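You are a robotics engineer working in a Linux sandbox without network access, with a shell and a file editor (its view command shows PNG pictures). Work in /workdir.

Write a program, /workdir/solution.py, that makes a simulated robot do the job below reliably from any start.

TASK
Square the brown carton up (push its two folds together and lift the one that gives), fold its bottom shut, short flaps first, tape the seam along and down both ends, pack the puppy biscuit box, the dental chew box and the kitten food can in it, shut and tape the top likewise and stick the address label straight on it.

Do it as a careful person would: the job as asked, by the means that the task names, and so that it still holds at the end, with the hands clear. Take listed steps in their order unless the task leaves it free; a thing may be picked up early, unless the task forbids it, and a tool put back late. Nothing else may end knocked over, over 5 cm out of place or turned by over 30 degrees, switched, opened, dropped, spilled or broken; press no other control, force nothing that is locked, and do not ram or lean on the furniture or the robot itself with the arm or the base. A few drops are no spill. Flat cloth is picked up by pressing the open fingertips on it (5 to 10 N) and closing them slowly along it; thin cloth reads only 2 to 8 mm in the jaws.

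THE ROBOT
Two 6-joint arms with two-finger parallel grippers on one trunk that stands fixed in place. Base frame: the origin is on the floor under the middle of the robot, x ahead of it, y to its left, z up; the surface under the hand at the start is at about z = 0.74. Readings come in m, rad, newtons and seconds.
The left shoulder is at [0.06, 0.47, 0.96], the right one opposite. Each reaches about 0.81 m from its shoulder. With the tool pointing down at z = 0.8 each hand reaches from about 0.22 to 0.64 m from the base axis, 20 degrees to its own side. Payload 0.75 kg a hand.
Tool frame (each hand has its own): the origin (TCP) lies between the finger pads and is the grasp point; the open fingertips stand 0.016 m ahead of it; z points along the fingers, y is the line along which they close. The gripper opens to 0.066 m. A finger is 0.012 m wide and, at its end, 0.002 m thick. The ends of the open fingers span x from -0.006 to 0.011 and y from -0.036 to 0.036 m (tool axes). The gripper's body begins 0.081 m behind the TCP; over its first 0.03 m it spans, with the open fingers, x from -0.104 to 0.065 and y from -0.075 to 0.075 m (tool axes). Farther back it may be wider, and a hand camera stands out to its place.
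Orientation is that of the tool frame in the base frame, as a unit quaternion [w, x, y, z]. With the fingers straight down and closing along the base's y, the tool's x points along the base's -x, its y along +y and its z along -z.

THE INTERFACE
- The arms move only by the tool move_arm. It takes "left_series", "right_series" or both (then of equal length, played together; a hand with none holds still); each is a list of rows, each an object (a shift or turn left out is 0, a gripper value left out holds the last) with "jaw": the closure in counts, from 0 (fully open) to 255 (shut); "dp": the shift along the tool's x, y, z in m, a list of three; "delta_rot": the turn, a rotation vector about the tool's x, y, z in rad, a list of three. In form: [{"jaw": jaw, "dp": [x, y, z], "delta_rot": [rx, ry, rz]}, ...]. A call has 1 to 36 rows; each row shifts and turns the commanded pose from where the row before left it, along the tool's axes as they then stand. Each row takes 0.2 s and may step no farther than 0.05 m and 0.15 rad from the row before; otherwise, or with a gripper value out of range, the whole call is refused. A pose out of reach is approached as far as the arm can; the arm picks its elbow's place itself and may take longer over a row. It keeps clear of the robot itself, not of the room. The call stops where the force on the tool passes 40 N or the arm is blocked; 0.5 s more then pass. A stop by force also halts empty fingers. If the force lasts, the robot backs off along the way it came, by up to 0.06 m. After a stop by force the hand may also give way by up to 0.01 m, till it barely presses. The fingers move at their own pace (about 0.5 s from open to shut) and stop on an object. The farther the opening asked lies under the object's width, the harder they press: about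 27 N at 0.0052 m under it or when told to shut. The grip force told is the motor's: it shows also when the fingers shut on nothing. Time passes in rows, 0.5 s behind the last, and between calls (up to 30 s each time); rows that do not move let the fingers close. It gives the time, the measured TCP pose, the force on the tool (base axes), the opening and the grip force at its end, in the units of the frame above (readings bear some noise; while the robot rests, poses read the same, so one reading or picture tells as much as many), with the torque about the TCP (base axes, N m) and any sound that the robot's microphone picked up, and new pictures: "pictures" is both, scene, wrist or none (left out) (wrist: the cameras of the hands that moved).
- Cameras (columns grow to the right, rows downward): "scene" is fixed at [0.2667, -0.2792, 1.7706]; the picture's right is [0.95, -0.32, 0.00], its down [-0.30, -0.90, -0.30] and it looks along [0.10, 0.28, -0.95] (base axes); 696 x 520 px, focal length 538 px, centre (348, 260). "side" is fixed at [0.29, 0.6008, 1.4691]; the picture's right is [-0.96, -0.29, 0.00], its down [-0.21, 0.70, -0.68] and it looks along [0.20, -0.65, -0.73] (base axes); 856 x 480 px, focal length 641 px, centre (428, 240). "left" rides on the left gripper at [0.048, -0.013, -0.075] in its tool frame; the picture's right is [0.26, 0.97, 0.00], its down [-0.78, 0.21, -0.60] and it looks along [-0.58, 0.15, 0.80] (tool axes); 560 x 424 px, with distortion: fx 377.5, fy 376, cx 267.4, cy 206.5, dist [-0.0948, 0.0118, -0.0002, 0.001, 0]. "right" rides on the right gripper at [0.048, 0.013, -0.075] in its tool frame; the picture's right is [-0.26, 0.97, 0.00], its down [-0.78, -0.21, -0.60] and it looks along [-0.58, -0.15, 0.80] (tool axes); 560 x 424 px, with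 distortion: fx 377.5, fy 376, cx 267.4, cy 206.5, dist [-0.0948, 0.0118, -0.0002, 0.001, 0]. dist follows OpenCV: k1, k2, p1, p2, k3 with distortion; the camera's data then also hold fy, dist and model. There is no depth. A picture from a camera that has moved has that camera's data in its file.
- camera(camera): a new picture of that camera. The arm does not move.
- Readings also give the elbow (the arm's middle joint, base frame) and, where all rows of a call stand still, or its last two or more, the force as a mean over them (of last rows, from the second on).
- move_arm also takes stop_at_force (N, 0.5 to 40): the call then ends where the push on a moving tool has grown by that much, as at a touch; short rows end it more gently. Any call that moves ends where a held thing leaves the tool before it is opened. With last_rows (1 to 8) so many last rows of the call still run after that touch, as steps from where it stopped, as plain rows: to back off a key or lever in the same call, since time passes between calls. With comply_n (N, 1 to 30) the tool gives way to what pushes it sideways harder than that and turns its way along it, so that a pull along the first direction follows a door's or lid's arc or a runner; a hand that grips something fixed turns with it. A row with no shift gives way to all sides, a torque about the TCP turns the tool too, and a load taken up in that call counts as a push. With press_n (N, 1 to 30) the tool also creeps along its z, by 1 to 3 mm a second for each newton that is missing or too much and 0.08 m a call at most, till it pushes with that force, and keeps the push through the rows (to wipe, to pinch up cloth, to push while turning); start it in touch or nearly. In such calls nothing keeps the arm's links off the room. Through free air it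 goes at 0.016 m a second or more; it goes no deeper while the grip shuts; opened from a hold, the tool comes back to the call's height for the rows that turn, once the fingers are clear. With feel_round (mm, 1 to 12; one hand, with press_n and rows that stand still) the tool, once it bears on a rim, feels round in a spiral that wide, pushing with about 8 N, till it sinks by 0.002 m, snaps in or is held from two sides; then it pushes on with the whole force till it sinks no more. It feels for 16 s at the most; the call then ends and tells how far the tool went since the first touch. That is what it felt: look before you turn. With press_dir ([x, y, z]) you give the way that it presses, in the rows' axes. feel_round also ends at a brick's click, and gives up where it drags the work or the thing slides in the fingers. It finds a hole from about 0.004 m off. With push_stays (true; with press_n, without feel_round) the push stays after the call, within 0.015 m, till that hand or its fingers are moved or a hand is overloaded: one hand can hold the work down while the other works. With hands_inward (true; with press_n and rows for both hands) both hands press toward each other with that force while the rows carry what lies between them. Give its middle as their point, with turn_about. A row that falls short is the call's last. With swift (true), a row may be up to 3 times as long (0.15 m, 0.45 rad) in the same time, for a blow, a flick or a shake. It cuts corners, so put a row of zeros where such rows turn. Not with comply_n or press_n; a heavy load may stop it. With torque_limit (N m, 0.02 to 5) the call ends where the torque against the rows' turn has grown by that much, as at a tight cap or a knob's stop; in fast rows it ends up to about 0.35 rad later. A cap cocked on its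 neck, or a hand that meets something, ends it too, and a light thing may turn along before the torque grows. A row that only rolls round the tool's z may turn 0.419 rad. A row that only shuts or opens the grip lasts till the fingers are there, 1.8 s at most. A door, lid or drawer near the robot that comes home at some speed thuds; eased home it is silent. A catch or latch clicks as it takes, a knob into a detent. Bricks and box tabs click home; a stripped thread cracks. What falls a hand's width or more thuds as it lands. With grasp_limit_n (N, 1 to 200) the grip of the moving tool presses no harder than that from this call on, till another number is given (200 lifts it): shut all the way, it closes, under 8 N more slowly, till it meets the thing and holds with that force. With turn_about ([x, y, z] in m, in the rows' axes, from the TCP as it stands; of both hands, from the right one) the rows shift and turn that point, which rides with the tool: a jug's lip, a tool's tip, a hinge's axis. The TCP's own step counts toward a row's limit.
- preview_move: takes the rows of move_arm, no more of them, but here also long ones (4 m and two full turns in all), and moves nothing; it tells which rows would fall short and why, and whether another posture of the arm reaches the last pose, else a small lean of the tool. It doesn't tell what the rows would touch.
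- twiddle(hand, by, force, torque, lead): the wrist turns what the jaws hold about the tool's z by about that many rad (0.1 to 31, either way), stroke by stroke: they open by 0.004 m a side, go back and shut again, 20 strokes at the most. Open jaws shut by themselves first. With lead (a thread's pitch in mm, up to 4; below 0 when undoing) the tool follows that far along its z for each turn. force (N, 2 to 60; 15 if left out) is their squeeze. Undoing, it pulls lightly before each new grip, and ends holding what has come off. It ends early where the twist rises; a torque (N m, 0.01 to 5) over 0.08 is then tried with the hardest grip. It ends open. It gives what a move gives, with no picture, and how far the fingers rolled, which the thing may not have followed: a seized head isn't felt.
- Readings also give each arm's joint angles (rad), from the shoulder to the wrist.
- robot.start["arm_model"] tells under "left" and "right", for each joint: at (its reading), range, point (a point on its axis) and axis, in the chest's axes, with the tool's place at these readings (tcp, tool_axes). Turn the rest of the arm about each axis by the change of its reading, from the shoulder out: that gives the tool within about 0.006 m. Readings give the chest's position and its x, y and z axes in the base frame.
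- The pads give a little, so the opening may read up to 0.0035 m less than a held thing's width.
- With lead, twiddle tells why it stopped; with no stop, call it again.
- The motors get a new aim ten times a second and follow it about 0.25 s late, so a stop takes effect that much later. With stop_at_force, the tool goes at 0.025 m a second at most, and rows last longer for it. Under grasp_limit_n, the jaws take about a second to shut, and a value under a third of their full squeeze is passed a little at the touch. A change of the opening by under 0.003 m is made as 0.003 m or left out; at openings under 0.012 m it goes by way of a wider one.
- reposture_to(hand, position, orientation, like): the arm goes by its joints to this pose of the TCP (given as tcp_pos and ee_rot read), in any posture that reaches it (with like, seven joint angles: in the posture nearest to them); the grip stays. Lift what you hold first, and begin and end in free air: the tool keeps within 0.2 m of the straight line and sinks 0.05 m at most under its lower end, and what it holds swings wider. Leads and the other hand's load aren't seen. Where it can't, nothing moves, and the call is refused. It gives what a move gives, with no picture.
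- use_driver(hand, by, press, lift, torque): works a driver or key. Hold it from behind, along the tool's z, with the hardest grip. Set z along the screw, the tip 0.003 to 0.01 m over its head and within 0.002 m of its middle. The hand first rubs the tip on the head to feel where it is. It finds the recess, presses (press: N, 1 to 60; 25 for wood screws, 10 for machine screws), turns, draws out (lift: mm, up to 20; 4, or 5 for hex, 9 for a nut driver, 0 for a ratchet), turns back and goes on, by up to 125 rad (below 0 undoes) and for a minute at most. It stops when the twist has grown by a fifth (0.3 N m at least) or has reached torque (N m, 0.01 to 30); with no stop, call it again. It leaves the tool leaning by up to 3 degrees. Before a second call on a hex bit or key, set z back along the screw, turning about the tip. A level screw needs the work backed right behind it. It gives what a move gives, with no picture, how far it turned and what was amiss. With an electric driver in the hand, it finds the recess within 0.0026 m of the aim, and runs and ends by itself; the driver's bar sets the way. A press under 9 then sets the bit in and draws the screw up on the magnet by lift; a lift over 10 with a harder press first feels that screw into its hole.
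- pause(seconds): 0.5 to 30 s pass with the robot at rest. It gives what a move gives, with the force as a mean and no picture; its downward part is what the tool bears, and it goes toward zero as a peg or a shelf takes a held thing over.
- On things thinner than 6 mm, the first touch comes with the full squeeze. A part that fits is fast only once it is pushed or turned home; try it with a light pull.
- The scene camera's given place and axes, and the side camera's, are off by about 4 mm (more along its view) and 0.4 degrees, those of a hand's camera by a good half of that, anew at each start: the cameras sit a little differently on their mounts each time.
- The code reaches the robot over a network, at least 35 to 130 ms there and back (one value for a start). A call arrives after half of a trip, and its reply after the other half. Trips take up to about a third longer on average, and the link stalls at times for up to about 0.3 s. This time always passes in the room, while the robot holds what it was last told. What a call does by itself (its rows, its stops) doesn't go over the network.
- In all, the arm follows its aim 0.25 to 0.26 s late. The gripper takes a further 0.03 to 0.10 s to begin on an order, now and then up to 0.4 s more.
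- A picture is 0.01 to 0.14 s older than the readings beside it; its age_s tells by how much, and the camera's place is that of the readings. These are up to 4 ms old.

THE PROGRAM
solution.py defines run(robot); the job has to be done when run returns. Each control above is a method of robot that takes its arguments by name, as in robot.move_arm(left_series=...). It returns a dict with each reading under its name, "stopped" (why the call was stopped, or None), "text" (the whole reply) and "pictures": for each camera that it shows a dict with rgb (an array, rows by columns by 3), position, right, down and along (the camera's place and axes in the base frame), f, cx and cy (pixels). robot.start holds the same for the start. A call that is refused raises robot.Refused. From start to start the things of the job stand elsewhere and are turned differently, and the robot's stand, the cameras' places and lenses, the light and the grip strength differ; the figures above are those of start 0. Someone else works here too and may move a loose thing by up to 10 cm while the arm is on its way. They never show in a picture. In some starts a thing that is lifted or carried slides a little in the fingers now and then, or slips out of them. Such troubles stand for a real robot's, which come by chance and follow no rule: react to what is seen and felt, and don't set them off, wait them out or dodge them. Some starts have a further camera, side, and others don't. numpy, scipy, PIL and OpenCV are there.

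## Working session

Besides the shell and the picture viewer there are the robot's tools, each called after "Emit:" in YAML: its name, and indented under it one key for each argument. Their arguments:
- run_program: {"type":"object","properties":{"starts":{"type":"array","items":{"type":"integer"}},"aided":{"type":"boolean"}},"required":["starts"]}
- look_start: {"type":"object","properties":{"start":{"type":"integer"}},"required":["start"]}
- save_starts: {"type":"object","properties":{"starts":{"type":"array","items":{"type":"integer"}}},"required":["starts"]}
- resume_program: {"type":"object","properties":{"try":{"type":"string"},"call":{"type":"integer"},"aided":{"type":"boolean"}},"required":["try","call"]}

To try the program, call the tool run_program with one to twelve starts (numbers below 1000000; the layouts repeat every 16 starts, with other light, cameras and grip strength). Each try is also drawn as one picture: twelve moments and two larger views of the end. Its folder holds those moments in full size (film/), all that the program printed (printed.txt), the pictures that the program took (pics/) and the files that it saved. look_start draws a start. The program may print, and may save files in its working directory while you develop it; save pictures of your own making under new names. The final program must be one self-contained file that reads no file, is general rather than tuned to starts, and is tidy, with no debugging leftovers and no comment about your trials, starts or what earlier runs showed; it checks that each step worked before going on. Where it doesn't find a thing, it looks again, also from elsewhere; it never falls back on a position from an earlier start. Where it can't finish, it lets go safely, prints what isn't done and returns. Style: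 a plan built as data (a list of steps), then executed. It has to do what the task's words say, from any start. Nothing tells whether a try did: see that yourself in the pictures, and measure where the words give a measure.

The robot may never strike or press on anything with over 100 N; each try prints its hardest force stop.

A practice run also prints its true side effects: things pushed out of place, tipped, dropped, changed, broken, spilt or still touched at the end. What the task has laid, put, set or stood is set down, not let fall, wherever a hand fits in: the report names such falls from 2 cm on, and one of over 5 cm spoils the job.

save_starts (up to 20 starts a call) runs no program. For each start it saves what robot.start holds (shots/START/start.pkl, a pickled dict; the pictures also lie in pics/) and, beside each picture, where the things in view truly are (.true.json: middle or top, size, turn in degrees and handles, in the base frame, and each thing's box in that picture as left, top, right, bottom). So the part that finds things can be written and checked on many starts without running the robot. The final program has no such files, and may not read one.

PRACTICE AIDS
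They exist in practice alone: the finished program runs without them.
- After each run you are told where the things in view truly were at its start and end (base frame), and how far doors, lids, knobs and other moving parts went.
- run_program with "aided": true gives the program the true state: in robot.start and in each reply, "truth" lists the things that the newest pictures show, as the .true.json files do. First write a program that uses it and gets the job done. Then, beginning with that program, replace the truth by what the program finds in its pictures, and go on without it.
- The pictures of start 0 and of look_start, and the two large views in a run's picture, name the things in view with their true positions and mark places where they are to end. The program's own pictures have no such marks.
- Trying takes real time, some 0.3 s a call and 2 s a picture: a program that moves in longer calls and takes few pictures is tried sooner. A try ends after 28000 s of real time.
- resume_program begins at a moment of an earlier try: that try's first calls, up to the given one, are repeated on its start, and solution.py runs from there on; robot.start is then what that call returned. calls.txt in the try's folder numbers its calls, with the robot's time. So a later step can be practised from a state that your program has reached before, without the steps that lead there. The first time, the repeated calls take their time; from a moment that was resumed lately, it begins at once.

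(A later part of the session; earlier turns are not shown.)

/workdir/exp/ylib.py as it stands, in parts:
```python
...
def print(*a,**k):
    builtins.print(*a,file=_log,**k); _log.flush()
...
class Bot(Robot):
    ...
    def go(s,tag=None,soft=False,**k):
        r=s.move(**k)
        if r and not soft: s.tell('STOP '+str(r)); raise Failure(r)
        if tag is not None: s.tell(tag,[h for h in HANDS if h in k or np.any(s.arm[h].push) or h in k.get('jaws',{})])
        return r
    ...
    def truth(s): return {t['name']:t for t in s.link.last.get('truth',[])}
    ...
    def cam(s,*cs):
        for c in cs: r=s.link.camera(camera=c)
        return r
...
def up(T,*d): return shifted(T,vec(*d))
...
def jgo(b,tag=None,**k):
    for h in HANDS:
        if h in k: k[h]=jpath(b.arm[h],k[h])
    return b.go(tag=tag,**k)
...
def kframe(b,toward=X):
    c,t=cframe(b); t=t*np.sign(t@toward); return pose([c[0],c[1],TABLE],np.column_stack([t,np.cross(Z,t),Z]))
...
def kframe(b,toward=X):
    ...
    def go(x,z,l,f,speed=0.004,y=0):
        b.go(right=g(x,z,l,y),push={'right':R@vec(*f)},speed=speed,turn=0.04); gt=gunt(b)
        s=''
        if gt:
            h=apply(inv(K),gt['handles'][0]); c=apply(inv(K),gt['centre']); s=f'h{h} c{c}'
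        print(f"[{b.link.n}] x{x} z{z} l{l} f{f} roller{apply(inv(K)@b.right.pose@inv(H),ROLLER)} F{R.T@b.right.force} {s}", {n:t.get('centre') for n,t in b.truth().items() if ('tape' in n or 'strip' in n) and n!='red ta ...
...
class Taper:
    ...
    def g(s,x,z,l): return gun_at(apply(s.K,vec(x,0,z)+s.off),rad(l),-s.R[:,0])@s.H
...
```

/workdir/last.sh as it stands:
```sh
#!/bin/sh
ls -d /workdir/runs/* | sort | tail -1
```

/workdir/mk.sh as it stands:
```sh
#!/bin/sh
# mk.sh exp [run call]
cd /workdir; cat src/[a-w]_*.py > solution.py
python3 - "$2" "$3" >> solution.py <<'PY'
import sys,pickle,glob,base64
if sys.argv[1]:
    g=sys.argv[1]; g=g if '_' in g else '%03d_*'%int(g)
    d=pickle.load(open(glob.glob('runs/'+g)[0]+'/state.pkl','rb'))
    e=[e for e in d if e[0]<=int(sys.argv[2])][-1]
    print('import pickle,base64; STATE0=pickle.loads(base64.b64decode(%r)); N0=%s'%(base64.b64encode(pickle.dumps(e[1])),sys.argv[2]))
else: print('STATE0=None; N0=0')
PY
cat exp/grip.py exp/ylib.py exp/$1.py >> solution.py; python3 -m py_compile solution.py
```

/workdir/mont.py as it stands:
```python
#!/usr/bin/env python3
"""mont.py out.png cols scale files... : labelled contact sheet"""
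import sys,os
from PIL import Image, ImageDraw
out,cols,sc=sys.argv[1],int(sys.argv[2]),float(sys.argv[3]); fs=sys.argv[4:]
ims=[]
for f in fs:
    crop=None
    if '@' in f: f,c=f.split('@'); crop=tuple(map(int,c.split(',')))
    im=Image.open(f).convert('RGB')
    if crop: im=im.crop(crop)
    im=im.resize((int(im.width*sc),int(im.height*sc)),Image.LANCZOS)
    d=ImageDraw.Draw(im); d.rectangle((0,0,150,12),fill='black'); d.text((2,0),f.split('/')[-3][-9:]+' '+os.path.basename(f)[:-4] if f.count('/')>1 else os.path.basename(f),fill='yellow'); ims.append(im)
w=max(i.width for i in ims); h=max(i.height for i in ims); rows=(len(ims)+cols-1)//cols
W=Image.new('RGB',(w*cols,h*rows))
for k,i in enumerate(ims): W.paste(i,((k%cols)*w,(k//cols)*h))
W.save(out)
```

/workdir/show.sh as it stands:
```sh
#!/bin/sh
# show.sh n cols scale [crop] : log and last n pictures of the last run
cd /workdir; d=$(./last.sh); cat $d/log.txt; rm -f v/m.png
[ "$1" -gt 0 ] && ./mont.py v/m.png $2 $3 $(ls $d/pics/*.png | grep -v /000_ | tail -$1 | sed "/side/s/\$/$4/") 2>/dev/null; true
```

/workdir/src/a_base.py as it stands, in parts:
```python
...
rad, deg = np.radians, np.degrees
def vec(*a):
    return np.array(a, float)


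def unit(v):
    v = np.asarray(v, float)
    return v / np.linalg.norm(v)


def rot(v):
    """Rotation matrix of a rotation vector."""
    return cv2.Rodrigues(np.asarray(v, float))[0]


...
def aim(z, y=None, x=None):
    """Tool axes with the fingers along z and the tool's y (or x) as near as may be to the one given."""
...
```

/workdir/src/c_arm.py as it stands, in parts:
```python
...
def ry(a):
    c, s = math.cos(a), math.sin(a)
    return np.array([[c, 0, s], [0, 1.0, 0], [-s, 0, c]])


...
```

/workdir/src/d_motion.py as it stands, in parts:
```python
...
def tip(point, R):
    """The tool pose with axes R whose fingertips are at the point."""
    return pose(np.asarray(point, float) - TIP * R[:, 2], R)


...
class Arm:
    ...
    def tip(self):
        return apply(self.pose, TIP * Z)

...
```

View /workdir/v/m.png

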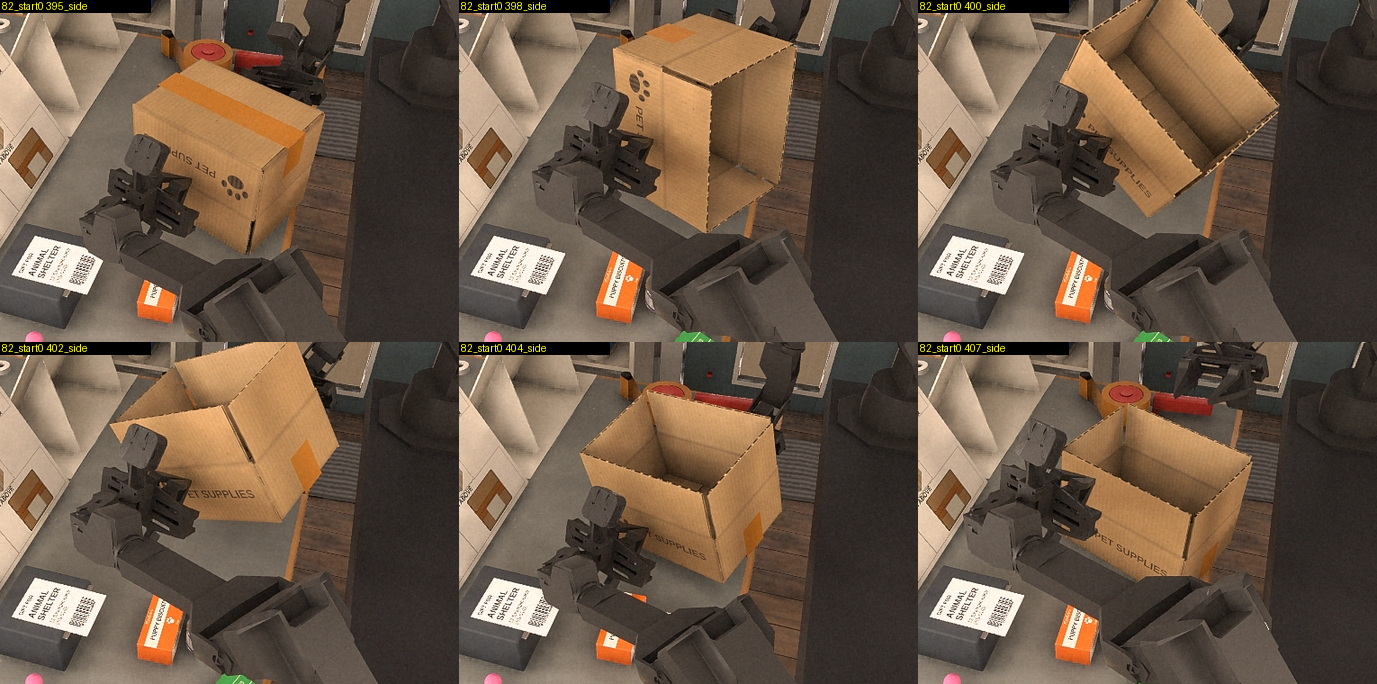

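```bash
cd /workdir; cat >> exp/ylib.py <<'EOF'
def slip(b):
    T=b.truth(); g=lambda n: vec(*T[n]['centre']) if n in T else None
    l,r,c=g('brown carton left wall'),g('brown carton right wall'),g('brown carton')
    if l is None or r is None: 
        k=g('brown carton back wall')
        return f'wallc {c} {k} tip {b.left.tip} {b.right.tip}'
    m=(l+r)/2; ex=unit(l-r); ey=unit(c-m); ez=np.cross(ex,ey); R=np.column_stack([ex,ey,ez])
    return f'pivotL {(R.T@(b.left.tip-m)*1000).round()} pivotR {(R.T@(b.right.tip-m)*1000).round()} ex{ex} ez{ez}'
def tumble(b,K,half,z0,z1,turn,zup,f=4,x0=0.0,t0=15,tl_=15):
    "squeeze along K's y at height z0, roll by turn about y, set down with the pivot at z1"
    def poses(z,a,out=0.0):
        ph=a/turn; t1=rad(15 if abs(turn)>2 else 0)
        Rr=ry(a+0.25)@aim(Y,x=-Z); tl=rot(-X*(rad(t0)*max(0,1-3*ph)+t1*max(0,3*ph-2)))
        return dict(left=K@tip([x0,half+out,z],aim([0,-1,-math.tan(rad(tl_))],x=-Z)),right=K@tip([x0,-half-out,z],tl@Rr))
    n=K[:3,1]
    jgo(b,None,**{h:up(T,0,0,0.08) for h,T in poses(z0,0,0.04).items()},jaws={'left':0,'right':0.066})
    b.go(**poses(z0,0,0.02)); b.go(**poses(z0,0),speed=0.005); b.go('squeeze',**poses(z0,0),push={'left':-f*n,'right':f*n}); print(slip(b))
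    b.go(**poses(zup,0),speed=0.012); print(slip(b))
    for k in range(3):
        P=[poses(zup,turn*(k+s)/3) for s in np.linspace(0.1,1,10)]
        b.go(left=[p['left'] for p in P],right=[p['right'] for p in P],turn=0.13); print(slip(b))
    b.cam('side')
    b.go('down',**poses(z1,turn),speed=0.01); print(slip(b))
    b.go(**poses(z1,turn,0.02),push={'left':0*Z,'right':0*Z},speed=0.008,soft=True)
    b.go('free',**{h:up(T,0,0,0.12) for h,T in poses(z1,turn,0.04).items()}); b.cam('side')
EOF
cat > exp/e62.py <<'EOF'
def main(b):
    K=kframe(b)
    tumble(b,K,0.089,0.105,0.083,math.pi,0.18,f=10,t0=8,tl_=8)
EOF
./mk.sh e62 81 313
```

```text
(no output)
```

Emit:
resume_program:
  try: "runs/081_start0"
  call: 314
  aided: true

```text
start 0: the program ran to its end; ended at 774 s after 11 calls; force stops 0; side effects: wj carton is still touched; wj carton back is still touched; picture: runs/083_start0/film.png
truly, at the start (base frame, m): brown carton middle [0.46, -0.113, 0.742], turned -90.0 degrees; puppy biscuit box middle [0.445, 0.137, 0.759], turned -86.0 degrees; brown carton inside top [0.415, -0.113, 0.828], turned -90.0 degrees; dental chew box middle [0.316, 0.192, 0.756], turned 68.0 degrees; kitten food can middle [0.369, 0.095, 0.759], turned -88.0 degrees; address label middle [0.575, 0.147, 0.815], turned -90.0 degrees; brown carton left bottom flap middle [0.37, -0.077, 0.749], turned to 0.0 degrees (shut 90.0, open 0.0); brown carton front bottom flap middle [0.366, -0.113, 0.742], turned to 0.0 degrees (shut 90.0, open 0.0); brown carton left wall middle [0.46, -0.077, 0.749], turned to 2.0 degrees (shut 90.0, open 0.0); orange ball middle [0.327, 0.301, 0.762], turned -90.0 degrees; brown carton back bottom flap middle [0.366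, -0.282, 0.752], turned to 0.0 degrees (shut 90.0, open 0.0); blue ball middle [0.389, 0.301, 0.762], turned -90.0 degrees; brown carton back wall middle [0.46, -0.282, 0.752], turned to 178.0 degrees (shut 90.0, open 0.0); brown carton left top flap middle [0.55, -0.077, 0.749], turned to 0.0 degrees (shut 90.0, open 0.0); brown carton front top flap middle [0.554, -0.113, 0.742], turned to 0.0 degrees (shut 90.0, open 0.0); thumb nut middle [0.47, 0.27, 0.747], turned -90.0 degrees
truly, at the end (base frame, m): brown carton middle [0.364, -0.21, 0.891], turned 156.0 degrees; puppy biscuit box middle [0.434, 0.099, 0.759], turned -87.0 degrees; brown carton inside top [0.401, -0.13, 0.849], turned 156.0 degrees; dental chew box middle [0.316, 0.192, 0.756], turned 68.0 degrees; kitten food can middle [0.369, 0.095, 0.759], turned -88.0 degrees; address label middle [0.575, 0.147, 0.815], turned -90.0 degrees; brown carton back wall middle [0.434, -0.052, 0.897], turned to 90.1 degrees (shut 90.0, open 0.0); brown carton front top flap middle [0.361, -0.212, 0.984], turned to 0.1 degrees (shut 90.0, open 0.0); brown carton back top flap middle [0.431, -0.054, 0.99], turned to 0.9 degrees (shut 90.0, open 0.0); brown carton back bottom flap middle [0.418, -0.09, 0.845], turned to 90.2 degrees (shut 90.0, open 0.0); brown carton front bottom flap middle [0.383, -0.17, 0.842], turned to 90.1 degrees (shut 90.0, open 0.0); brown carton left bottom flap middle [0.473, -0.162, 0.849], turned to 90.0 degrees (shut 90.0, open 0.0); brown carton right bottom flap middle [0.329, -0.098, 0.845], turned to 90.0 degrees (shut 90.0, open 0.0); brown carton left wall middle [0.511, -0.18, 0.896], turned to 89.9 degrees (shut 90.0, open 0.0); brown carton right wall middle [0.288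, -0.081, 0.891], turned to 89.9 degrees (shut 90.0, open 0.0); brown carton left top flap middle [0.508, -0.182, 0.986], turned to -0.0 degrees (shut 90.0, open 0.0)
truly, parts that move: brown carton left bottom flap turns from 90 (shut) to 0 (open) degrees: 0 at the start, 0 to 90 on the way, 90 at the end; brown carton front bottom flap turns from 90 (shut) to 0 (open) degrees: 0 at the start, 0 to 90.1 on the way, 90.1 at the end; brown carton left wall turns from 90 (shut) to 0 (open) degrees: 2 at the start, 2 to 89.9 on the way, 89.9 at the end; brown carton back bottom flap turns from 90 (shut) to 0 (open) degrees: 0 at the start, 0 to 90.3 on the way, 90.2 at the end; brown carton back wall turns from 90 (shut) to 0 (open) degrees: 178 at the start, 90.1 to 178 on the way, 90.1 at the end; brown carton left top flap turns from 90 (shut) to 0 (open) degrees: 0 at the start, 0 to 0 on the way, -0 at the end; brown carton front top flap turns from 90 (shut) to 0 (open) degrees: 0 at the start, 0 to 0.1 on the way, 0.1 at the end; brown carton right bottom flap turns from 90 (shut) to 0 (open) degrees: 90 at the start, 90 to 90 on the way, 90 at the end
```

```bash
cd /workdir; ./show.sh 2 2 0.9 @250,0,760,380
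```

```text
[319] squeeze t=764.2 C[0.364, -0.215, 0.877] yaw-24.0 tilt90 bbf=90.3 bw=90.1 fbf=90.1 lbf=90.0 lw=89.9 rbf=90.0 rw=89.9 
      l tip[ 0.434 -0.053  0.846] e[-0. -0.  1.] r[0.1 0.2 0.3] F[ 0.4 11.5  1.1] w0.0
      r tip[ 0.364 -0.215  0.845] e[-3.  1.  0.] r[-0.2  0.1  0.6] F[-7.  -9.4  1.6] w0.066
pivotL [  2. -91. -31.] pivotR [ -0.  87. -32.] ex[-0.912  0.411  0.   ] ez[0. 0. 1.]
pivotL [  2. -89. -31.] pivotR [ -0.  87. -31.] ex[-0.915  0.402 -0.008] ez[0.002 0.024 1.   ]
pivotL [  0. -89. -29.] pivotR [  1.  86. -31.] ex[-0.466  0.192  0.863] ez[ 0.803 -0.316  0.505]
pivotL [ -1. -89. -27.] pivotR [  0.  87. -34.] ex[ 0.452 -0.193  0.871] ez[ 0.818 -0.299 -0.491]
pivotL [  1. -88. -26.] pivotR [ -1.  90. -33.] ex[ 0.913 -0.407  0.021] ez[ 0.031  0.018 -0.999]
FAIL the left arm cannot reach [ 0.441 -0.038  0.825]
```

View /workdir/v/m.png

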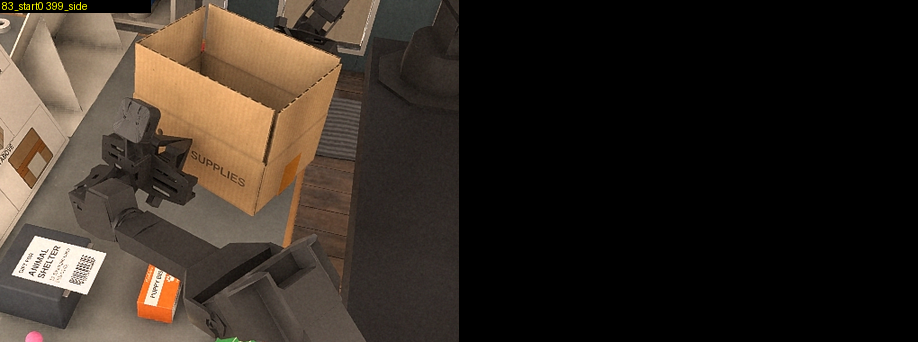

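```bash
cd /workdir; for r in 030 032 035 036 054 059 063 065; do echo "=== $r"; sed -n '/^def main/,$p' runs/${r}_start0/solution.py | head -48; done
```

```text
=== 030
def main(b):
    cal0(b)
    for h in HANDS: b.anchor(h)
    RL=aim([0,-0.5,-1],x=-Y); RR=aim([0,0.5,-1],x=-Y); x=0.44
    jgo(b,None,left=tip([x,0.02,0.80],RL),right=tip([x,-0.415,0.80],RR),jaws={'left':0,'right':0})
    print(b.left.q,b.right.q)
    b.go('low',left=tip([x,0.018,0.743],RL),right=tip([x,-0.415,0.749],RR),speed=0.01)
    b.go('in',left=tip([x,0.0095,0.7415],RL),right=tip([x,-0.4055,0.749],RR),push={'left':[0,0,-3]},speed=0.003)
    for F in (8,16,24):
        b.go(f'F{F}',push={'left':[0,-F,-3],'right':[0,F,0]})
        b.go(f'up',right=tip([x,-0.4055,0.757],RR),push={'left':[0,-F,-3],'right':[0,F,0]},speed=0.002)
        b.wait(2)
        if F==16: b.cam('left','right')
        if b.truth()['brown carton left wall']['now']>3.5: break
        b.go(right=tip([x,-0.4055,0.749],RR),speed=0.003)
    for t in (10,20,30):
        b.go(f'arc {t}',right=tip([x,-0.233-0.1725*math.cos(rad(t)),0.743+0.1725*math.sin(rad(t))],RR),push={'left':[0,-8,-3],'right':[0,8,0]},speed=0.005)
    b.cam('side')
=== 032
def main(b):
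    cal0(b)
    for h in HANDS: b.anchor(h)
    RL=aim([0,-0.5,-1],x=-Y); RR=aim([0,0.5,-1],y=Y); x=0.45
    jgo(b,None,left=tip([x,0.02,0.80],RL),right=tip([x,-0.415,0.80],RR),jaws={'left':0,'right':0})
    b.go(left=tip([x,0.018,0.743],RL),right=tip([x,-0.415,0.749],RR),speed=0.01)
    b.go('in',left=tip([x,0.0095,0.7415],RL),right=tip([x,-0.4055,0.749],RR),push={'left':[0,0,-3]},speed=0.003)
    b.go('F',push={'left':[0,-12,-3],'right':[0,12,0]})
    def hinge(t,yA): return vec(x,yA-0.24-0.17*math.cos(rad(t)),0.744+0.17*math.sin(rad(t)))
    def cage(t,yA,w,extra=0.0):
        h=rad(t/2); d=vec(0,math.cos(h),-math.sin(h))
        return tip(hinge(t,yA)+d*(extra+(w/2-0.004/math.cos(h))/math.tan(h)),aim(d,y=Y+Z))
    b.go('lift',right=[tip(hinge(t,0.007)+vec(0,-0.0025,-0.001),RR) for t in (6,12,20,30)],speed=0.005)
    yA=lambda t: np.interp(t,[30,70],[0.007,-0.10])
    L=lambda t: tip([x,yA(t)+0.0025,0.7425],RL)
    ts=(40,50,60)
    b.go('60',left=[L(t) for t in ts],right=[tip(hinge(t,yA(t))+vec(0,-0.001,0),aim([0,np.interp(t,[30,60],[0.5,1.7]),-1],y=Y)) for t in ts],push={'left':[0,-2,-1],'right':[0,2,-0.5]},speed=0.008)
    for w in (0.01,0.02,0.03,0.04): b.go(f'cage {w}',right=cage(60,yA(60),w),jaws={'right':w},speed=0.004)
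    b.cam('side')
    ts=(70,80,90)
    b.go('90',left=[L(t) if t<75 else tip([x,-0.0975,0.7435],aim([0,-0.8,-1],x=-Y)) for t in ts],right=[cage(t,yA(t),0.04,0.001) for t in ts],push={'left':[0,-1,0],'right':[0,0,-4]},speed=0.008)
    b.go('leftaway',left=up(b.left.goal,0,0.06,0.06),push={'left':[0,0,0]})
    b.cam('side')
=== 035
def main(b):
    cal0(b)
    for h in HANDS: b.anchor(h)
    RL=lambda t: aim([0,-t,-1],y=Y); RR=lambda t: aim([0,t,-1],y=Y); x=0.44
    jgo(b,None,left=tip([x,0.02,0.80],RL(0.45)),right=tip([x,-0.415,0.80],RR(0.5)),jaws={'left':0,'right':0})
    b.go(left=tip([x,0.018,0.743],RL(0.45)),right=tip([x,-0.415,0.749],RR(0.5)),speed=0.01)
    b.go(left=tip([x,0.0095,0.7415],RL(0.45)),right=tip([x,-0.4055,0.749],RR(0.5)),push={'left':[0,0,-3]},speed=0.003)
    b.go('F',push={'left':[0,-12,-3],'right':[0,12,0]})
    yA=lambda t: np.interp(t,[30,70],[0.003,-0.075])
    def hinge(t): return vec(x,yA(t)-0.24-0.17*math.cos(rad(t)),0.744+0.17*math.sin(rad(t)))
    def C(t):
        h=rad(np.clip(t,0,100)/2); d=vec(0,math.cos(h),-math.sin(h))
        return tip(hinge(t)-0.001*d,RR(np.interp(t,[30,60,90,130],[0.5,1,1,0.6])))
    b.go('lift',right=[C(t) for t in (6,12,20,30)],speed=0.005)
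    L=lambda t: tip([x,yA(t)+0.004,0.7425],RL(np.interp(t,[40,70],[0.45,0.95])))
    ts=(40,50,60,70)
    b.go('70',left=[L(t) for t in ts],right=[C(t) for t in ts],push={'left':[0,-2,-1],'right':[0,2,-0.5]},speed=0.008)
    b.go('96',right=[C(t) for t in (80,90,96)],push={'left':[0,-1,0],'right':[0,1,-6]},speed=0.008)
    b.go('leftaway',left=up(b.left.goal,0,0.06,0.05),push={'left':[0,0,0]})
    b.go(left=up(b.left.goal,0,0.2,0.15))
    b.cam('side')
    for top in (110,130,150):
        b.go(f'over {top}',right=[C(t) for t in range(95,top+1,5)],push={'right':[0,0,-4]},speed=0.008)
        b.wait(2)
        for lo in range(top-15,94,-20): b.go(f'back {lo}',right=[C(t) for t in range(lo+15,lo-1,-5)],push={'right':[0,0,-1]},speed=0.008)
    b.cam('side')
=== 036
def main(b):
    RR=lambda t: aim([0,t,-1],y=Y); x=0.44
    def C(t): return tip(vec(x,-0.316-0.17*math.cos(rad(t)),0.745+0.17*math.sin(rad(t))),RR(1))
    for t in (85,75,65,55): b.go(f'back {t}',right=[C(t+5),C(t)],push={'right':[0,0,0]},speed=0.005)
    b.go('away',right=up(b.right.goal,0,-0.05,0.05))
    b.wait(5); b.wait(20)
    b.cam('side')
=== 054
def main(b):
    def walls():
        T=b.truth(); return [vec(*T['brown carton %s wall'%s]['centre']) for s in ('left','right')]
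    cl,cr=walls(); n0=unit(cl-cr); c0=(cl+cr)/2+Z*0.015
    def both(c,a,yaw,d=0):
        n=rz(yaw)@n0
        RL=aim(-n-Z*0.18,x=-Z); RR=rot(n*a)@aim(n,x=-Z)
        return tip(c+n*(0.124+d),RL), tip(c-n*(0.124+d),RR)
    b.go(left=up(b.left.goal,0,0.02,0),right=up(b.right.goal,0,-0.02,0),push={'left':0*Y,'right':0*Y},soft=True)
    l,r=both(c0,0,0,0.02); b.go(left=l,right=r,jaws={'right':0.05})
    l,r=both(c0,0,0); b.go('touch',left=l,right=r,speed=0.005)
    b.go('squeeze',push={'left':-4*Y,'right':4*Y})
    P=[both(c0+vec(-0.03*s,0.04*s,0.085*min(1,s*2.5+0.1)),rad(90)*max(0,s-0.1)/0.9,0) for s in np.linspace(0.1,1,10)]
    b.go('45',left=[p[0] for p in P[:5]],right=[p[1] for p in P[:5]],speed=0.01,turn=0.06); b.cam('side')
    b.go('90',left=[p[0] for p in P[5:]],right=[p[1] for p in P[5:]],speed=0.01,turn=0.06); b.cam('side')
    c=c0+vec(-0.03,0.04,0); c[2]=0.877
    l,r=both(c,rad(90),0); b.go('down',left=l,right=r,speed=0.006)
    b.go('relax',push={'left':0*Y,'right':0*Y},soft=True)
    l,r=both(c,rad(90),0,0.03); print(b.go('off',left=l,right=r,speed=0.008,soft=True)); print(b.go('off',left=l,right=r,speed=0.008,soft=True)); b.cam('side')
    print({n[13:]:t['centre'] for n,t in b.truth().items() if 'carton' in n and 'centre' in t})
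=== 059
def main(b):
    c,n=cframe(b); print(c,n)
    def at(h,a,r=0.066,out=0.0):
        s=1 if h=='left' else -1; P=c+s*n*0.122; P[2]=0.923
        t=rad(np.interp(a,[0,90,130],[50,36,28])); R=aim(-Z*math.cos(t)-s*n*math.sin(t),x=-s*n)
        a=rad(a); d=Z*math.cos(a)-s*n*math.sin(a); m=Z*math.sin(a)+s*n*math.cos(a)
        return tip(P+r*d+m*(0.004+out),R)
    def push(a,F): return {h:-F*(Z*math.sin(rad(a))+s*n*math.cos(rad(a))) for h,s in zip(HANDS,(1,-1))}
    for h in HANDS: print([best_q(h,at(h,a)) for a in (0,90,130)],b.arm[h].q)
    jgo(b,'',right=at('right',0,out=0.05),left=at('left',0,out=0.05))
    for a in (0,8,16,30,45,60,75,90,100,110,120,130):
        b.go(f'a{a}',right=at('right',a),left=at('left',a),speed=0.006,push=push(a,np.interp(a,[0,8,30],[0,2.5,6])))
        if a==90: b.cam('side')
    b.cam('side')
    for a in (110,90,70):
        b.go(f'back{a}',right=at('right',a),left=at('left',a),speed=0.006,push=push(a,2.5*(a==110)))
    b.go(right=up(b.right.goal,0,-0.08,0.12),left=up(b.left.goal,0,0.08,0.12))
    b.wait(10)
    b.cam('side')
=== 063
def main(b):
    c,t=cframe(b); n=np.cross(Z,-t); print(c,n,t)
    def edge(h,a,pitch,out=0.0,along=0.0):
        s=1 if h=='left' else -1; P=c+s*n*0.087+along*t; P[2]=0.927
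        p=rad(pitch); R=aim(-Z*math.sin(p)-s*n*math.cos(p),x=-Z)
        a=rad(a); E=P+0.086*(Z*math.cos(a)-s*n*math.sin(a))+Z*(out+0.002*math.sin(a))
        return pose(E-R@vec(0.011,0,TIP-0.025),R)
    def F(h,f,pitch):
        s=1 if h=='left' else -1; k=rad(18-pitch); return {h:f*(-Z*math.cos(k)-s*n*math.sin(k))}
    jgo(b,'',left=edge('left',0,4,out=0.04))
    b.go('on',left=edge('left',0,4),speed=0.006)
    b.go('6',push=F('left',6,4))
    for a,f in ((5,8),(10,10),(15,12),(15,15)): b.go(f'a{a}',left=edge('left',a,4),push=F('left',f,4),speed=0.004)
    R=aim(-Z,x=n)
    def sp(e,z): p=c+t*e*0.055-n*0.025; p[2]=z; return tip(p,R)
    jgo(b,right=up(sp(1,1.045),0,-0.1,0)); b.go(right=[sp(1,1.04),sp(1,0.96)])
    b.go('far',right=sp(-1,0.955)); b.go('far',right=sp(-1,0.915),push={'right':-4*Z},speed=0.005); b.cam('side')
    b.go('up',right=sp(-1,0.955),push={'right':0*Z},speed=0.008)
    b.go('near',right=sp(1,0.955)); b.go('near',right=sp(1,0.915),push={'right':-4*Z},speed=0.005)
    for a,f in ((22,12),(30,10),(40,8)): b.go(f'a{a}',left=edge('left',a,4),push=F('left',f,4),speed=0.004)
    b.cam('side')
    b.go('up',right=sp(1,1.04),push={'right':0*Z}); b.go(right=up(b.right.goal,0,-0.2,0))
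    for a,p in ((50,12),(60,20),(75,35),(88,45)): b.go(f'a{a}',left=edge('left',a,p),push={'left':-6*Z},speed=0.006)
    b.cam('side')
=== 065
def main(b):
    b.go(left=up(b.left.goal,0,0.1,0))
    place(b,-Y,vec(0.41,-0.12,0.876),rad(-19),1.012)
    b.go(right=up(b.right.goal,0,-0.05,0.0),jaws={'right':0})
    K=kframe(b); print(K)
    def go(h,s,rows,tag):
        for a,p,f,k in rows: b.go(**{h:edge(K,s,a,p,back=k)},push={h:eforce(K,s,f,p)},speed=0.005)
        b.tell(tag,(h,))
    jgo(b,left=edge(K,1,0,4,out=0.04)); b.go(left=edge(K,1,0,4),speed=0.006)
    go('left',1,((0,4,6,.025),(12,4,12,.025),(24,4,14,.025)),'jam')
    def sp(e,z): return K@tip([e*0.055,-0.025,z],aim(-Z,x=Y))
    jgo(b,right=sp(-1,0.30)); b.go(right=[sp(-1,0.22),sp(1,0.215)])
    b.go('far',right=sp(1,0.175),push={'right':-4*Z},speed=0.005)
    b.go('up',right=sp(1,0.215),push={'right':0*Z},speed=0.008)
    b.go(right=sp(-1,0.215)); b.go('near',right=sp(-1,0.175),push={'right':-4*Z},speed=0.005)
    go('left',1,((35,4,10,.025),(45,4,8,.025)),'past')
    b.go(right=sp(-1,0.30),push={'right':0*Z}); b.go(right=up(b.right.goal,-0.04,-0.14,0))
    rest=((55,12,7,.02),(65,22,6,.015),(78,35,6,0.008),(90,45,7,0.0))
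    go('left',1,rest,'shut'); b.wait(5)
    go('left',1,((78,35,2,0.008),(65,22,0,.015),(50,15,0,.02),(35,15,0,.02)),'off'); b.go(left=up(b.left.goal,0,0.1,0.03))
    K=kframe(b)
    jgo(b,right=edge(K,-1,0,4,out=0.04)); b.go(right=edge(K,-1,0,4),speed=0.006)
    go('right',-1,((0,4,6,.025),(12,4,12,.025),(24,4,11,.025),(35,4,10,.025)),'35'); 
    go('right',-1,((45,4,8,.02),(55,20,7,.012),(65,30,6,.005)),'65'); b.cam('side')
    go('right',-1,((78,38,6,-0.005),(90,45,7,-0.012)),'shut'); b.wait(5)
    go('right',-1,((78,35,2,0.0),(65,22,0,.005),(50,15,0,.01),(35,15,0,.01)),'off'); b.go('',right=up(b.right.goal,0,-0.1,0.03))
    b.cam('side')
```

```bash
cd /workdir; cat exp/e18.py exp/sfm.py exp/ba.py; cat exp/e51.py; grep -v "^      " runs/035_start0/log.txt | cut -c1-150; grep -v "^      " runs/036_start0/log.txt | cut -c1-150; cat runs/06[67]_start0/log.txt | grep -v "^      " | cut -c1-170
```

```text
def main(b):
    rng=np.random.default_rng(3); out=[]
    def snap(c):
        p=b.cam(c)['pictures'][c]; out.append(dict(cam=c,pic=p,q=b.arm[c].joints.copy() if c in HANDS else None,way=b.arm[c].way.copy() if c in HANDS else None))
    park={'left':pose([0.25,0.40,1.02],aim(-Z,y=Y)),'right':pose([0.25,-0.45,1.02],aim(-Z,y=Y))}
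    for h in HANDS: b.anchor(h,park[h])
    b.tell('park'); snap('scene'); snap('side')
    for h in HANDS:
        a=b.arm[h]; k=0; sg=1 if h=='left' else -1
        while k<16:
            eye=vec(rng.uniform(0.28,0.5),sg*rng.uniform(-0.02 if sg>0 else 0.1,0.42),rng.uniform(0.98,1.12))
            at=vec(rng.uniform(0.36,0.52),rng.uniform(-0.25,0.2) if sg>0 else rng.uniform(-0.4,0.1),0.74)
            T=pose(eye,aim(at-eye,x=[0.01,1,0.02])@rz(rng.uniform(0,6.3)))@inv(mount(h))
            c=[q for q in postures(h,T) if slack(q)>0.25 and q[4]>0.25 and abs(q[3])<1.9]
            if not c or T[2,3]<0.92 or T[2,2]>-0.5 or forward(h,c[0])[2][0]<0.24: continue
            P=[forward(h,a.q+(c[0]-a.q)*s)[0] for s in np.linspace(0,1,int(np.abs(c[0]-a.q).max()/0.06)+2)[1:]]
            if min(p[2,3] for p in P)<0.91 or max(p[0,3] for p in P)>0.56: continue
            if b.go(**{h:P},speed=0.03,tag='view'): b.anchor(h)
            snap(h); k+=1
        b.go(**{h:jpath(a,park[h])})
    pickle.dump(out,open('views.pkl','wb'))
import pickle,sys,time
for f in ('a_base','b_cam','c_arm','d_motion'): exec(open(f'src/{f}.py').read())
np.set_printoptions(suppress=True,precision=2,linewidth=200)
V=pickle.load(open(sys.argv[1]+'/views.pkl','rb'))
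views=[View(v['pic']) for v in V]
sift=cv2.SIFT_create(1500,contrastThreshold=0.02)
fm={}
for h in HANDS:
    G=np.array([cv2.cvtColor(w.rgb,cv2.COLOR_RGB2GRAY) for v,w in zip(V,views) if v['cam']==h])
    fm[h]=cv2.erode((np.percentile(G,70,axis=0)>95).astype(np.uint8),np.ones((9,9)))
cv2.imwrite('v/m.png',np.hstack([fm[h]*255 for h in HANDS]))
K=[]
for v,w in zip(V,views):
    g=cv2.cvtColor(w.rgb,cv2.COLOR_RGB2GRAY); kp,d=sift.detectAndCompute(g,fm.get(v['cam']))
    d=np.sqrt(d/d.sum(1,keepdims=True)); px=np.array([k.pt for k in kp]); K.append((px,d.astype(np.float32),w.rays(px,np.eye(4))))
t=time.time(); M=[]
for i in range(len(V)):
    for j in range(i):
        S=K[i][1]@K[j][1].T; o=np.argsort(-S,1)[:,:2]; r=np.arange(len(S)); d=np.sqrt(np.maximum(2-2*S[r[:,None],o],0))
        ok=(d[:,0]<0.8*d[:,1])&(S.argmax(0)[o[:,0]]==r); a=r[ok]; b=o[ok,0]
        if len(a)<10: continue
        E,m=cv2.findEssentialMat(K[i][2][a,:2],K[j][2][b,:2],np.eye(3),cv2.RANSAC,0.999,1.0/400)
        if m is None or m.sum()<12: continue
        m=m.ravel()>0; M+=[(i,x,j,y) for x,y in zip(a[m],b[m])]
print('matches',len(M),time.time()-t)
par={}
def find(a):
    while par.setdefault(a,a)!=a: a=par[a]
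    return a
for i,x,j,y in M: par[find((i,x))]=find((j,y))
tr={}
for a in list(par): tr.setdefault(find(a),[]).append(a)
tr=[t for t in tr.values() if len({i for i,_ in t})==len(t)]
ob=np.array([(k,i,x) for k,t in enumerate(tr) for i,x in t]); ray=np.array([K[i][2][x] for _,i,x in ob]); ray/=np.linalg.norm(ray,axis=1,keepdims=True)
print('tracks',len(tr),'obs',len(ob),'per view',np.bincount(ob[:,1]))
pickle.dump((V,ob,ray),open(sys.argv[1]+'/tracks.pkl','wb'))
import pickle,sys,time
for f in ('a_base','b_cam','c_arm','d_motion'): exec(open(f'src/{f}.py').read())
np.set_printoptions(suppress=True,precision=2,linewidth=200)
V,ob,ray=pickle.load(open(sys.argv[1]+'/tracks.pkl','rb')); views=[View(v['pic']) for v in V]
class A(Arm):
    def __init__(s,h): s.hand=h; s.load=(0,np.zeros(3))
lag=[A(v['cam']).weight_lag(v['q']) if v['cam'] in HANDS else None for v in V]
mnt=[inv(forward(v['cam'],v['q'])[0])@w.T if v['cam'] in HANDS else None for v,w in zip(V,views)]
def tw(p): return pose(p[:3],rot(p[3:]))
def cams(p,mode):
    out=[]
    for k,(v,w) in enumerate(zip(V,views)):
        c=v['cam']; i=['left','right','scene','side'].index(c); D=tw(p[6*i:6*i+6])
        if c in HANDS:
            a=p[24+18*i:42+18*i]; q=v['q']+a[:6]-a[6:12]*lag[k]-a[12:18]*np.tanh(lag[k]/0.0005)
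            T=forward(c,q)[0]@mnt[k]@D
            if mode: T=T@tw(p[60+6*k:66+6*k])
        else: T=w.T@D
        out.append(T)
    return np.array(out)
def tri(T,w):
    d=np.einsum('nij,nj->ni',T[ob[:,1],:3,:3],ray); o=T[ob[:,1],:3,3]
    P=(np.eye(3)-d[:,:,None]*d[:,None,:])*w[:,None,None]; n=ob[:,0].max()+1
    H=np.zeros((n,3,3)); g=np.zeros((n,3)); np.add.at(H,ob[:,0],P); np.add.at(g,ob[:,0],np.einsum('nij,nj->ni',P,o))
    Xp=np.linalg.solve(H+1e-9*np.eye(3),g[...,None])[...,0]
    q=np.einsum('nji,nj->ni',T[ob[:,1],:3,:3],Xp[ob[:,0]]-o); dist=np.linalg.norm(q,axis=1)
    return Xp,np.cross(q/dist[:,None],ray)[:,:2]*400,dist
def solve(p,sig,mode,scales):
    w=np.ones(len(ob)); dist=np.ones(len(ob))
    for sc in scales:
        Xp,r,dist=tri(cams(p,mode),w/dist**2); w=1/(1+(r**2).sum(1)/sc**2)**2; ww=w/dist**2
        f=lambda p:np.r_[(tri(cams(p,mode),ww)[1]*np.sqrt(w)[:,None]).ravel()/sc*2,p/sig]
        r0=f(p); J=np.array([(f(p+1e-5*e)-r0)/1e-5 for e in np.eye(len(p))]).T
        p=p-np.linalg.solve(J.T@J,J.T@r0)
    Xp,r,dist=tri(cams(p,mode),ww); e=np.linalg.norm(r,axis=1)
    print('median px',np.median(e).round(2),'inl',(e<1.5).mean().round(2),'sd',1000*np.sqrt(np.diag(np.linalg.inv(J.T@J)))[24:30])
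    return p,Xp,e
sig=np.r_[[0.002]*3,[0.004]*3,[0.002]*3,[0.004]*3,[0.005]*3,[0.007]*3,[0.005]*3,[0.007]*3,([0.04]*6+[1]*6+[0.01]*6)*2]
p,Xp,e=solve(np.zeros(60),sig,0,[30,20,12,8,5,3,2,1.5,1.5,1,1])
print('mounts mm/mrad',1000*p[:24].reshape(4,6))
for i in (0,1): a=p[24+18*i:42+18*i]; print(HANDS[i],'zero',1000*a[:6],'flex',a[6:12],'play',1000*a[12:])
good=np.bincount(ob[:,0],e<1.5)>=4; z=Xp[good,2]; hh,ed=np.histogram(z,np.arange(0.73,0.83,0.002)); print(dict((round(a,3),int(b)) for a,b in zip(ed.tolist(),hh) if b>2))
p2,Xp,e=solve(np.r_[p,np.zeros(6*len(V))],np.r_[sig,([0.002]*3+[0.006]*3)*len(V)],1,[2,1,1])
T=cams(p2,1); T0=cams(p,0)
for k,v in enumerate(V):
    if v['cam'] in HANDS and k%2:
        Tt=T[k]@inv(mnt[k]@tw(p2[6*HANDS.index(v['cam']):][:6])); D=inv(forward(v['cam'],v['q'])[0])@Tt; print(v['cam'][0],(ob[:,1]==k).sum(),'resid',1000*p2[60+6*k:66+6*k],'true-read mm',1000*D[:3,3],'deg',deg(rotvec(D[:3,:3])))
def main(b):
    K=kframe(b); print(K)
    def go(h,s,rows,tag,al=0):
        for a,p,f,k in rows: b.go(**{h:edge(K,s,a,p,back=k,along=al)},push={h:eforce(K,s,f,p)},speed=0.005)
        b.tell(tag,(h,))
    jgo(b,right=edge(K,-1,0,4,out=0.04)); print(b.right.q); b.go(right=edge(K,-1,0,4),speed=0.006)
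    go('right',-1,((0,4,6,.025),(12,4,12,.025),(24,4,11,.025),(35,4,10,.025)),'35'); 
    go('right',-1,((45,4,8,.02),(55,20,7,.012),(65,30,6,.005)),'65'); b.cam('side')
    go('right',-1,((78,38,6,-0.005),(90,45,7,-0.012)),'shut'); b.wait(5)
    go('right',-1,((78,35,2,0.0),(65,22,0,.005),(50,15,0,.01),(35,15,0,.01)),'off'); b.go('',right=up(b.right.goal,0,-0.2,0.03))
    b.cam('side')
    g=getgun(b); print(b.right.pose)
[6] F t=11.8 C[0.46, -0.111, 0.742] yaw-90.0 tilt0 bw=178.0 lw=2.0 
[7] lift t=16.0 C[0.461, -0.11, 0.766] yaw-90.0 tilt12 bw=178.0 lw=2.0 
[8] 70 t=19.1 C[0.474, -0.188, 0.756] yaw-96.0 tilt5 bw=110.6 lw=69.4 
[9] 96 t=21.9 C[0.475, -0.189, 0.755] yaw-95.0 tilt6 bw=82.5 lw=97.5 
[10] leftaway t=23.3 C[0.467, -0.183, 0.742] yaw-92.0 tilt0 bw=89.5 lw=90.5 
[13] over 110 t=28.1 C[0.467, -0.183, 0.742] yaw-92.0 tilt0 bw=73.5 
[14] wait t=30.8 C[0.467, -0.183, 0.742] yaw-92.0 tilt0 bw=73.5 
[15] back 95 t=32.9 C[0.467, -0.179, 0.742] yaw-93.0 tilt0 bw=92.3 
[16] over 130 t=36.5 C[0.464, -0.202, 0.742] yaw-91.0 tilt0 bw=47.0 lw=133.0 
[17] wait t=39.2 C[0.464, -0.203, 0.742] yaw-91.0 tilt0 bw=47.0 lw=133.0 
[18] back 115 t=41.3 C[0.464, -0.202, 0.742] yaw-91.0 tilt0 bw=63.6 lw=116.4 
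[19] back 95 t=43.7 C[0.464, -0.202, 0.742] yaw-91.0 tilt0 bw=83.7 
[20] over 150 t=48.9 C[0.478, -0.174, 0.742] yaw-91.0 tilt0 bw=45.0 lw=135.0 
[21] wait t=51.6 C[0.478, -0.174, 0.742] yaw-91.0 tilt0 bw=45.0 lw=135.0 
[22] back 135 t=53.6 C[0.471, -0.195, 0.742] yaw-90.0 tilt0 bw=45.0 lw=135.0 
[23] back 115 t=55.8 C[0.471, -0.197, 0.742] yaw-90.0 tilt0 bw=65.1 lw=114.9 
[24] back 95 t=58.1 C[0.471, -0.197, 0.742] yaw-90.0 tilt0 bw=85.5 
[26] back 85 t=60.2 C[0.471, -0.197, 0.742] yaw-90.0 tilt0 bw=87.4 
[27] back 75 t=62.1 C[0.471, -0.197, 0.742] yaw-90.0 tilt0 bw=87.4 
[28] back 65 t=63.9 C[0.471, -0.197, 0.742] yaw-90.0 tilt0 bw=87.4 
[29] back 55 t=65.8 C[0.471, -0.197, 0.742] yaw-90.0 tilt0 bw=87.4 
[30] away t=67.0 C[0.471, -0.197, 0.742] yaw-90.0 tilt0 
[31] wait t=72.7 C[0.471, -0.197, 0.742] yaw-90.0 tilt0 
[34] wait t=94.4 C[0.471, -0.197, 0.742] yaw-90.0 tilt0 
[[ 0.934  0.358  0.     0.412]
 [-0.358  0.934  0.    -0.117]
 [-0.    -0.     1.     0.74 ]
 [ 0.     0.     0.     1.   ]]
[162] off t=407.9 C[0.386, -0.199, 0.876] yaw-21.0 tilt90 bbf=34.6 btf=1.6 bw=89.3 lbf=86.9 lw=90.7 rbf=84.7 rw=90.7 
[168] shut t=416.6 C[0.387, -0.175, 0.876] yaw-23.0 tilt90 bbf=86.9 btf=4.4 bw=89.5 lbf=96.8 lw=90.5 rbf=89.5 rw=90.5 
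[169] wait t=422.3 C[0.387, -0.175, 0.876] yaw-23.0 tilt90 bbf=87.3 btf=4.4 bw=89.5 lbf=97.6 lw=90.5 rbf=89.6 rw=90.5 
[173] off t=428.2 C[0.387, -0.175, 0.876] yaw-23.0 tilt90 bbf=49.9 btf=2.2 bw=90.1 lbf=87.2 lw=89.9 rbf=87.3 rw=89.9 
   TXT 175 right hand out of reach, approached as far as the arm can: row 27 (row 27: the arm can't take that pose from this posture; short by 0.005 m and 0.087 rad)
[175] STOP fell short t=436.1 C[0.387, -0.175, 0.876] yaw-23.0 tilt90 bbf=49.9 btf=2.2 bw=90.1 lbf=87.2 lw=89.9 rbf=87.3 rw=89.9 
FAIL fell short
[[ 0.923  0.385  0.     0.42 ]
 [-0.385  0.923  0.    -0.095]
 [-0.    -0.     1.     0.74 ]
 [ 0.     0.     0.     1.   ]]
[ 0.441 -0.05   2.287  2.113  0.895 -2.4  ]
[182] 35 t=456.4 C[0.383, -0.185, 0.876] yaw-23.0 tilt90 bbf=49.8 bw=90.1 fbf=42.8 ftf=7.0 lbf=87.2 lw=89.9 rbf=87.3 rw=89.9 
[185] 65 t=460.1 C[0.38, -0.191, 0.875] yaw-23.0 tilt89 bbf=49.8 bw=90.1 fbf=59.4 ftf=8.8 lbf=88.0 lw=89.9 rbf=87.9 rw=89.9 
[188] shut t=463.1 C[0.373, -0.207, 0.872] yaw-23.0 tilt83 bbf=49.8 bw=90.1 fbf=90.3 ftf=11.6 lbf=90.0 lw=89.9 rbf=90.0 rw=89.9 
[189] wait t=468.8 C[0.374, -0.207, 0.872] yaw-23.0 tilt83 bbf=49.8 bw=90.1 fbf=90.3 ftf=11.7 lbf=90.0 lw=89.9 rbf=90.0 rw=89.9 
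[193] off t=474.7 C[0.367, -0.215, 0.876] yaw-23.0 tilt90 bbf=40.1 bw=90.1 fbf=51.7 lbf=87.5 lw=89.9 rbf=87.4 rw=89.9 
[194]  t=477.1 C[0.367, -0.215, 0.876] yaw-23.0 tilt90 bbf=40.1 bw=90.1 fbf=51.7 lbf=87.5 lw=89.9 rbf=87.4 rw=89.9 
[202] wait t=494.1 C[0.367, -0.215, 0.876] yaw-23.0 tilt90 bbf=40.1 bw=90.1 fbf=51.7 lbf=87.5 lw=89.9 rbf=87.4 rw=89.9 
[203] lift t=497.4 C[0.367, -0.215, 0.876] yaw-23.0 tilt90 bbf=40.1 bw=90.1 fbf=51.7 lbf=87.5 lw=89.9 rbf=87.4 rw=89.9 
[204] wait t=499.0 C[0.367, -0.215, 0.876] yaw-23.0 tilt90 bbf=40.1 bw=90.1 fbf=51.7 lbf=87.5 lw=89.9 rbf=87.4 rw=89.9 
[205] turn t=506.8 C[0.367, -0.215, 0.876] yaw-23.0 tilt90 bbf=40.1 bw=90.1 fbf=51.7 lbf=87.5 lw=89.9 rbf=87.4 rw=89.9 
[206] wait t=508.5 C[0.367, -0.215, 0.876] yaw-23.0 tilt90 bbf=40.1 bw=90.1 fbf=51.7 lbf=87.5 lw=89.9 rbf=87.4 rw=89.9 
{'centre': [0.548, -0.371, 0.96], 'yaw': 89.0, 'tilt': 110, 'foot_top_z': [0.805, 1.115], 'handles': [[0.53, -0.402, 1.048]]}
[[-0.013  1.    -0.002  0.531]
 [ 0.258  0.006  0.966 -0.373]
 [ 0.966  0.012 -0.258  1.007]
 [ 0.     0.     0.     1.   ]]
```

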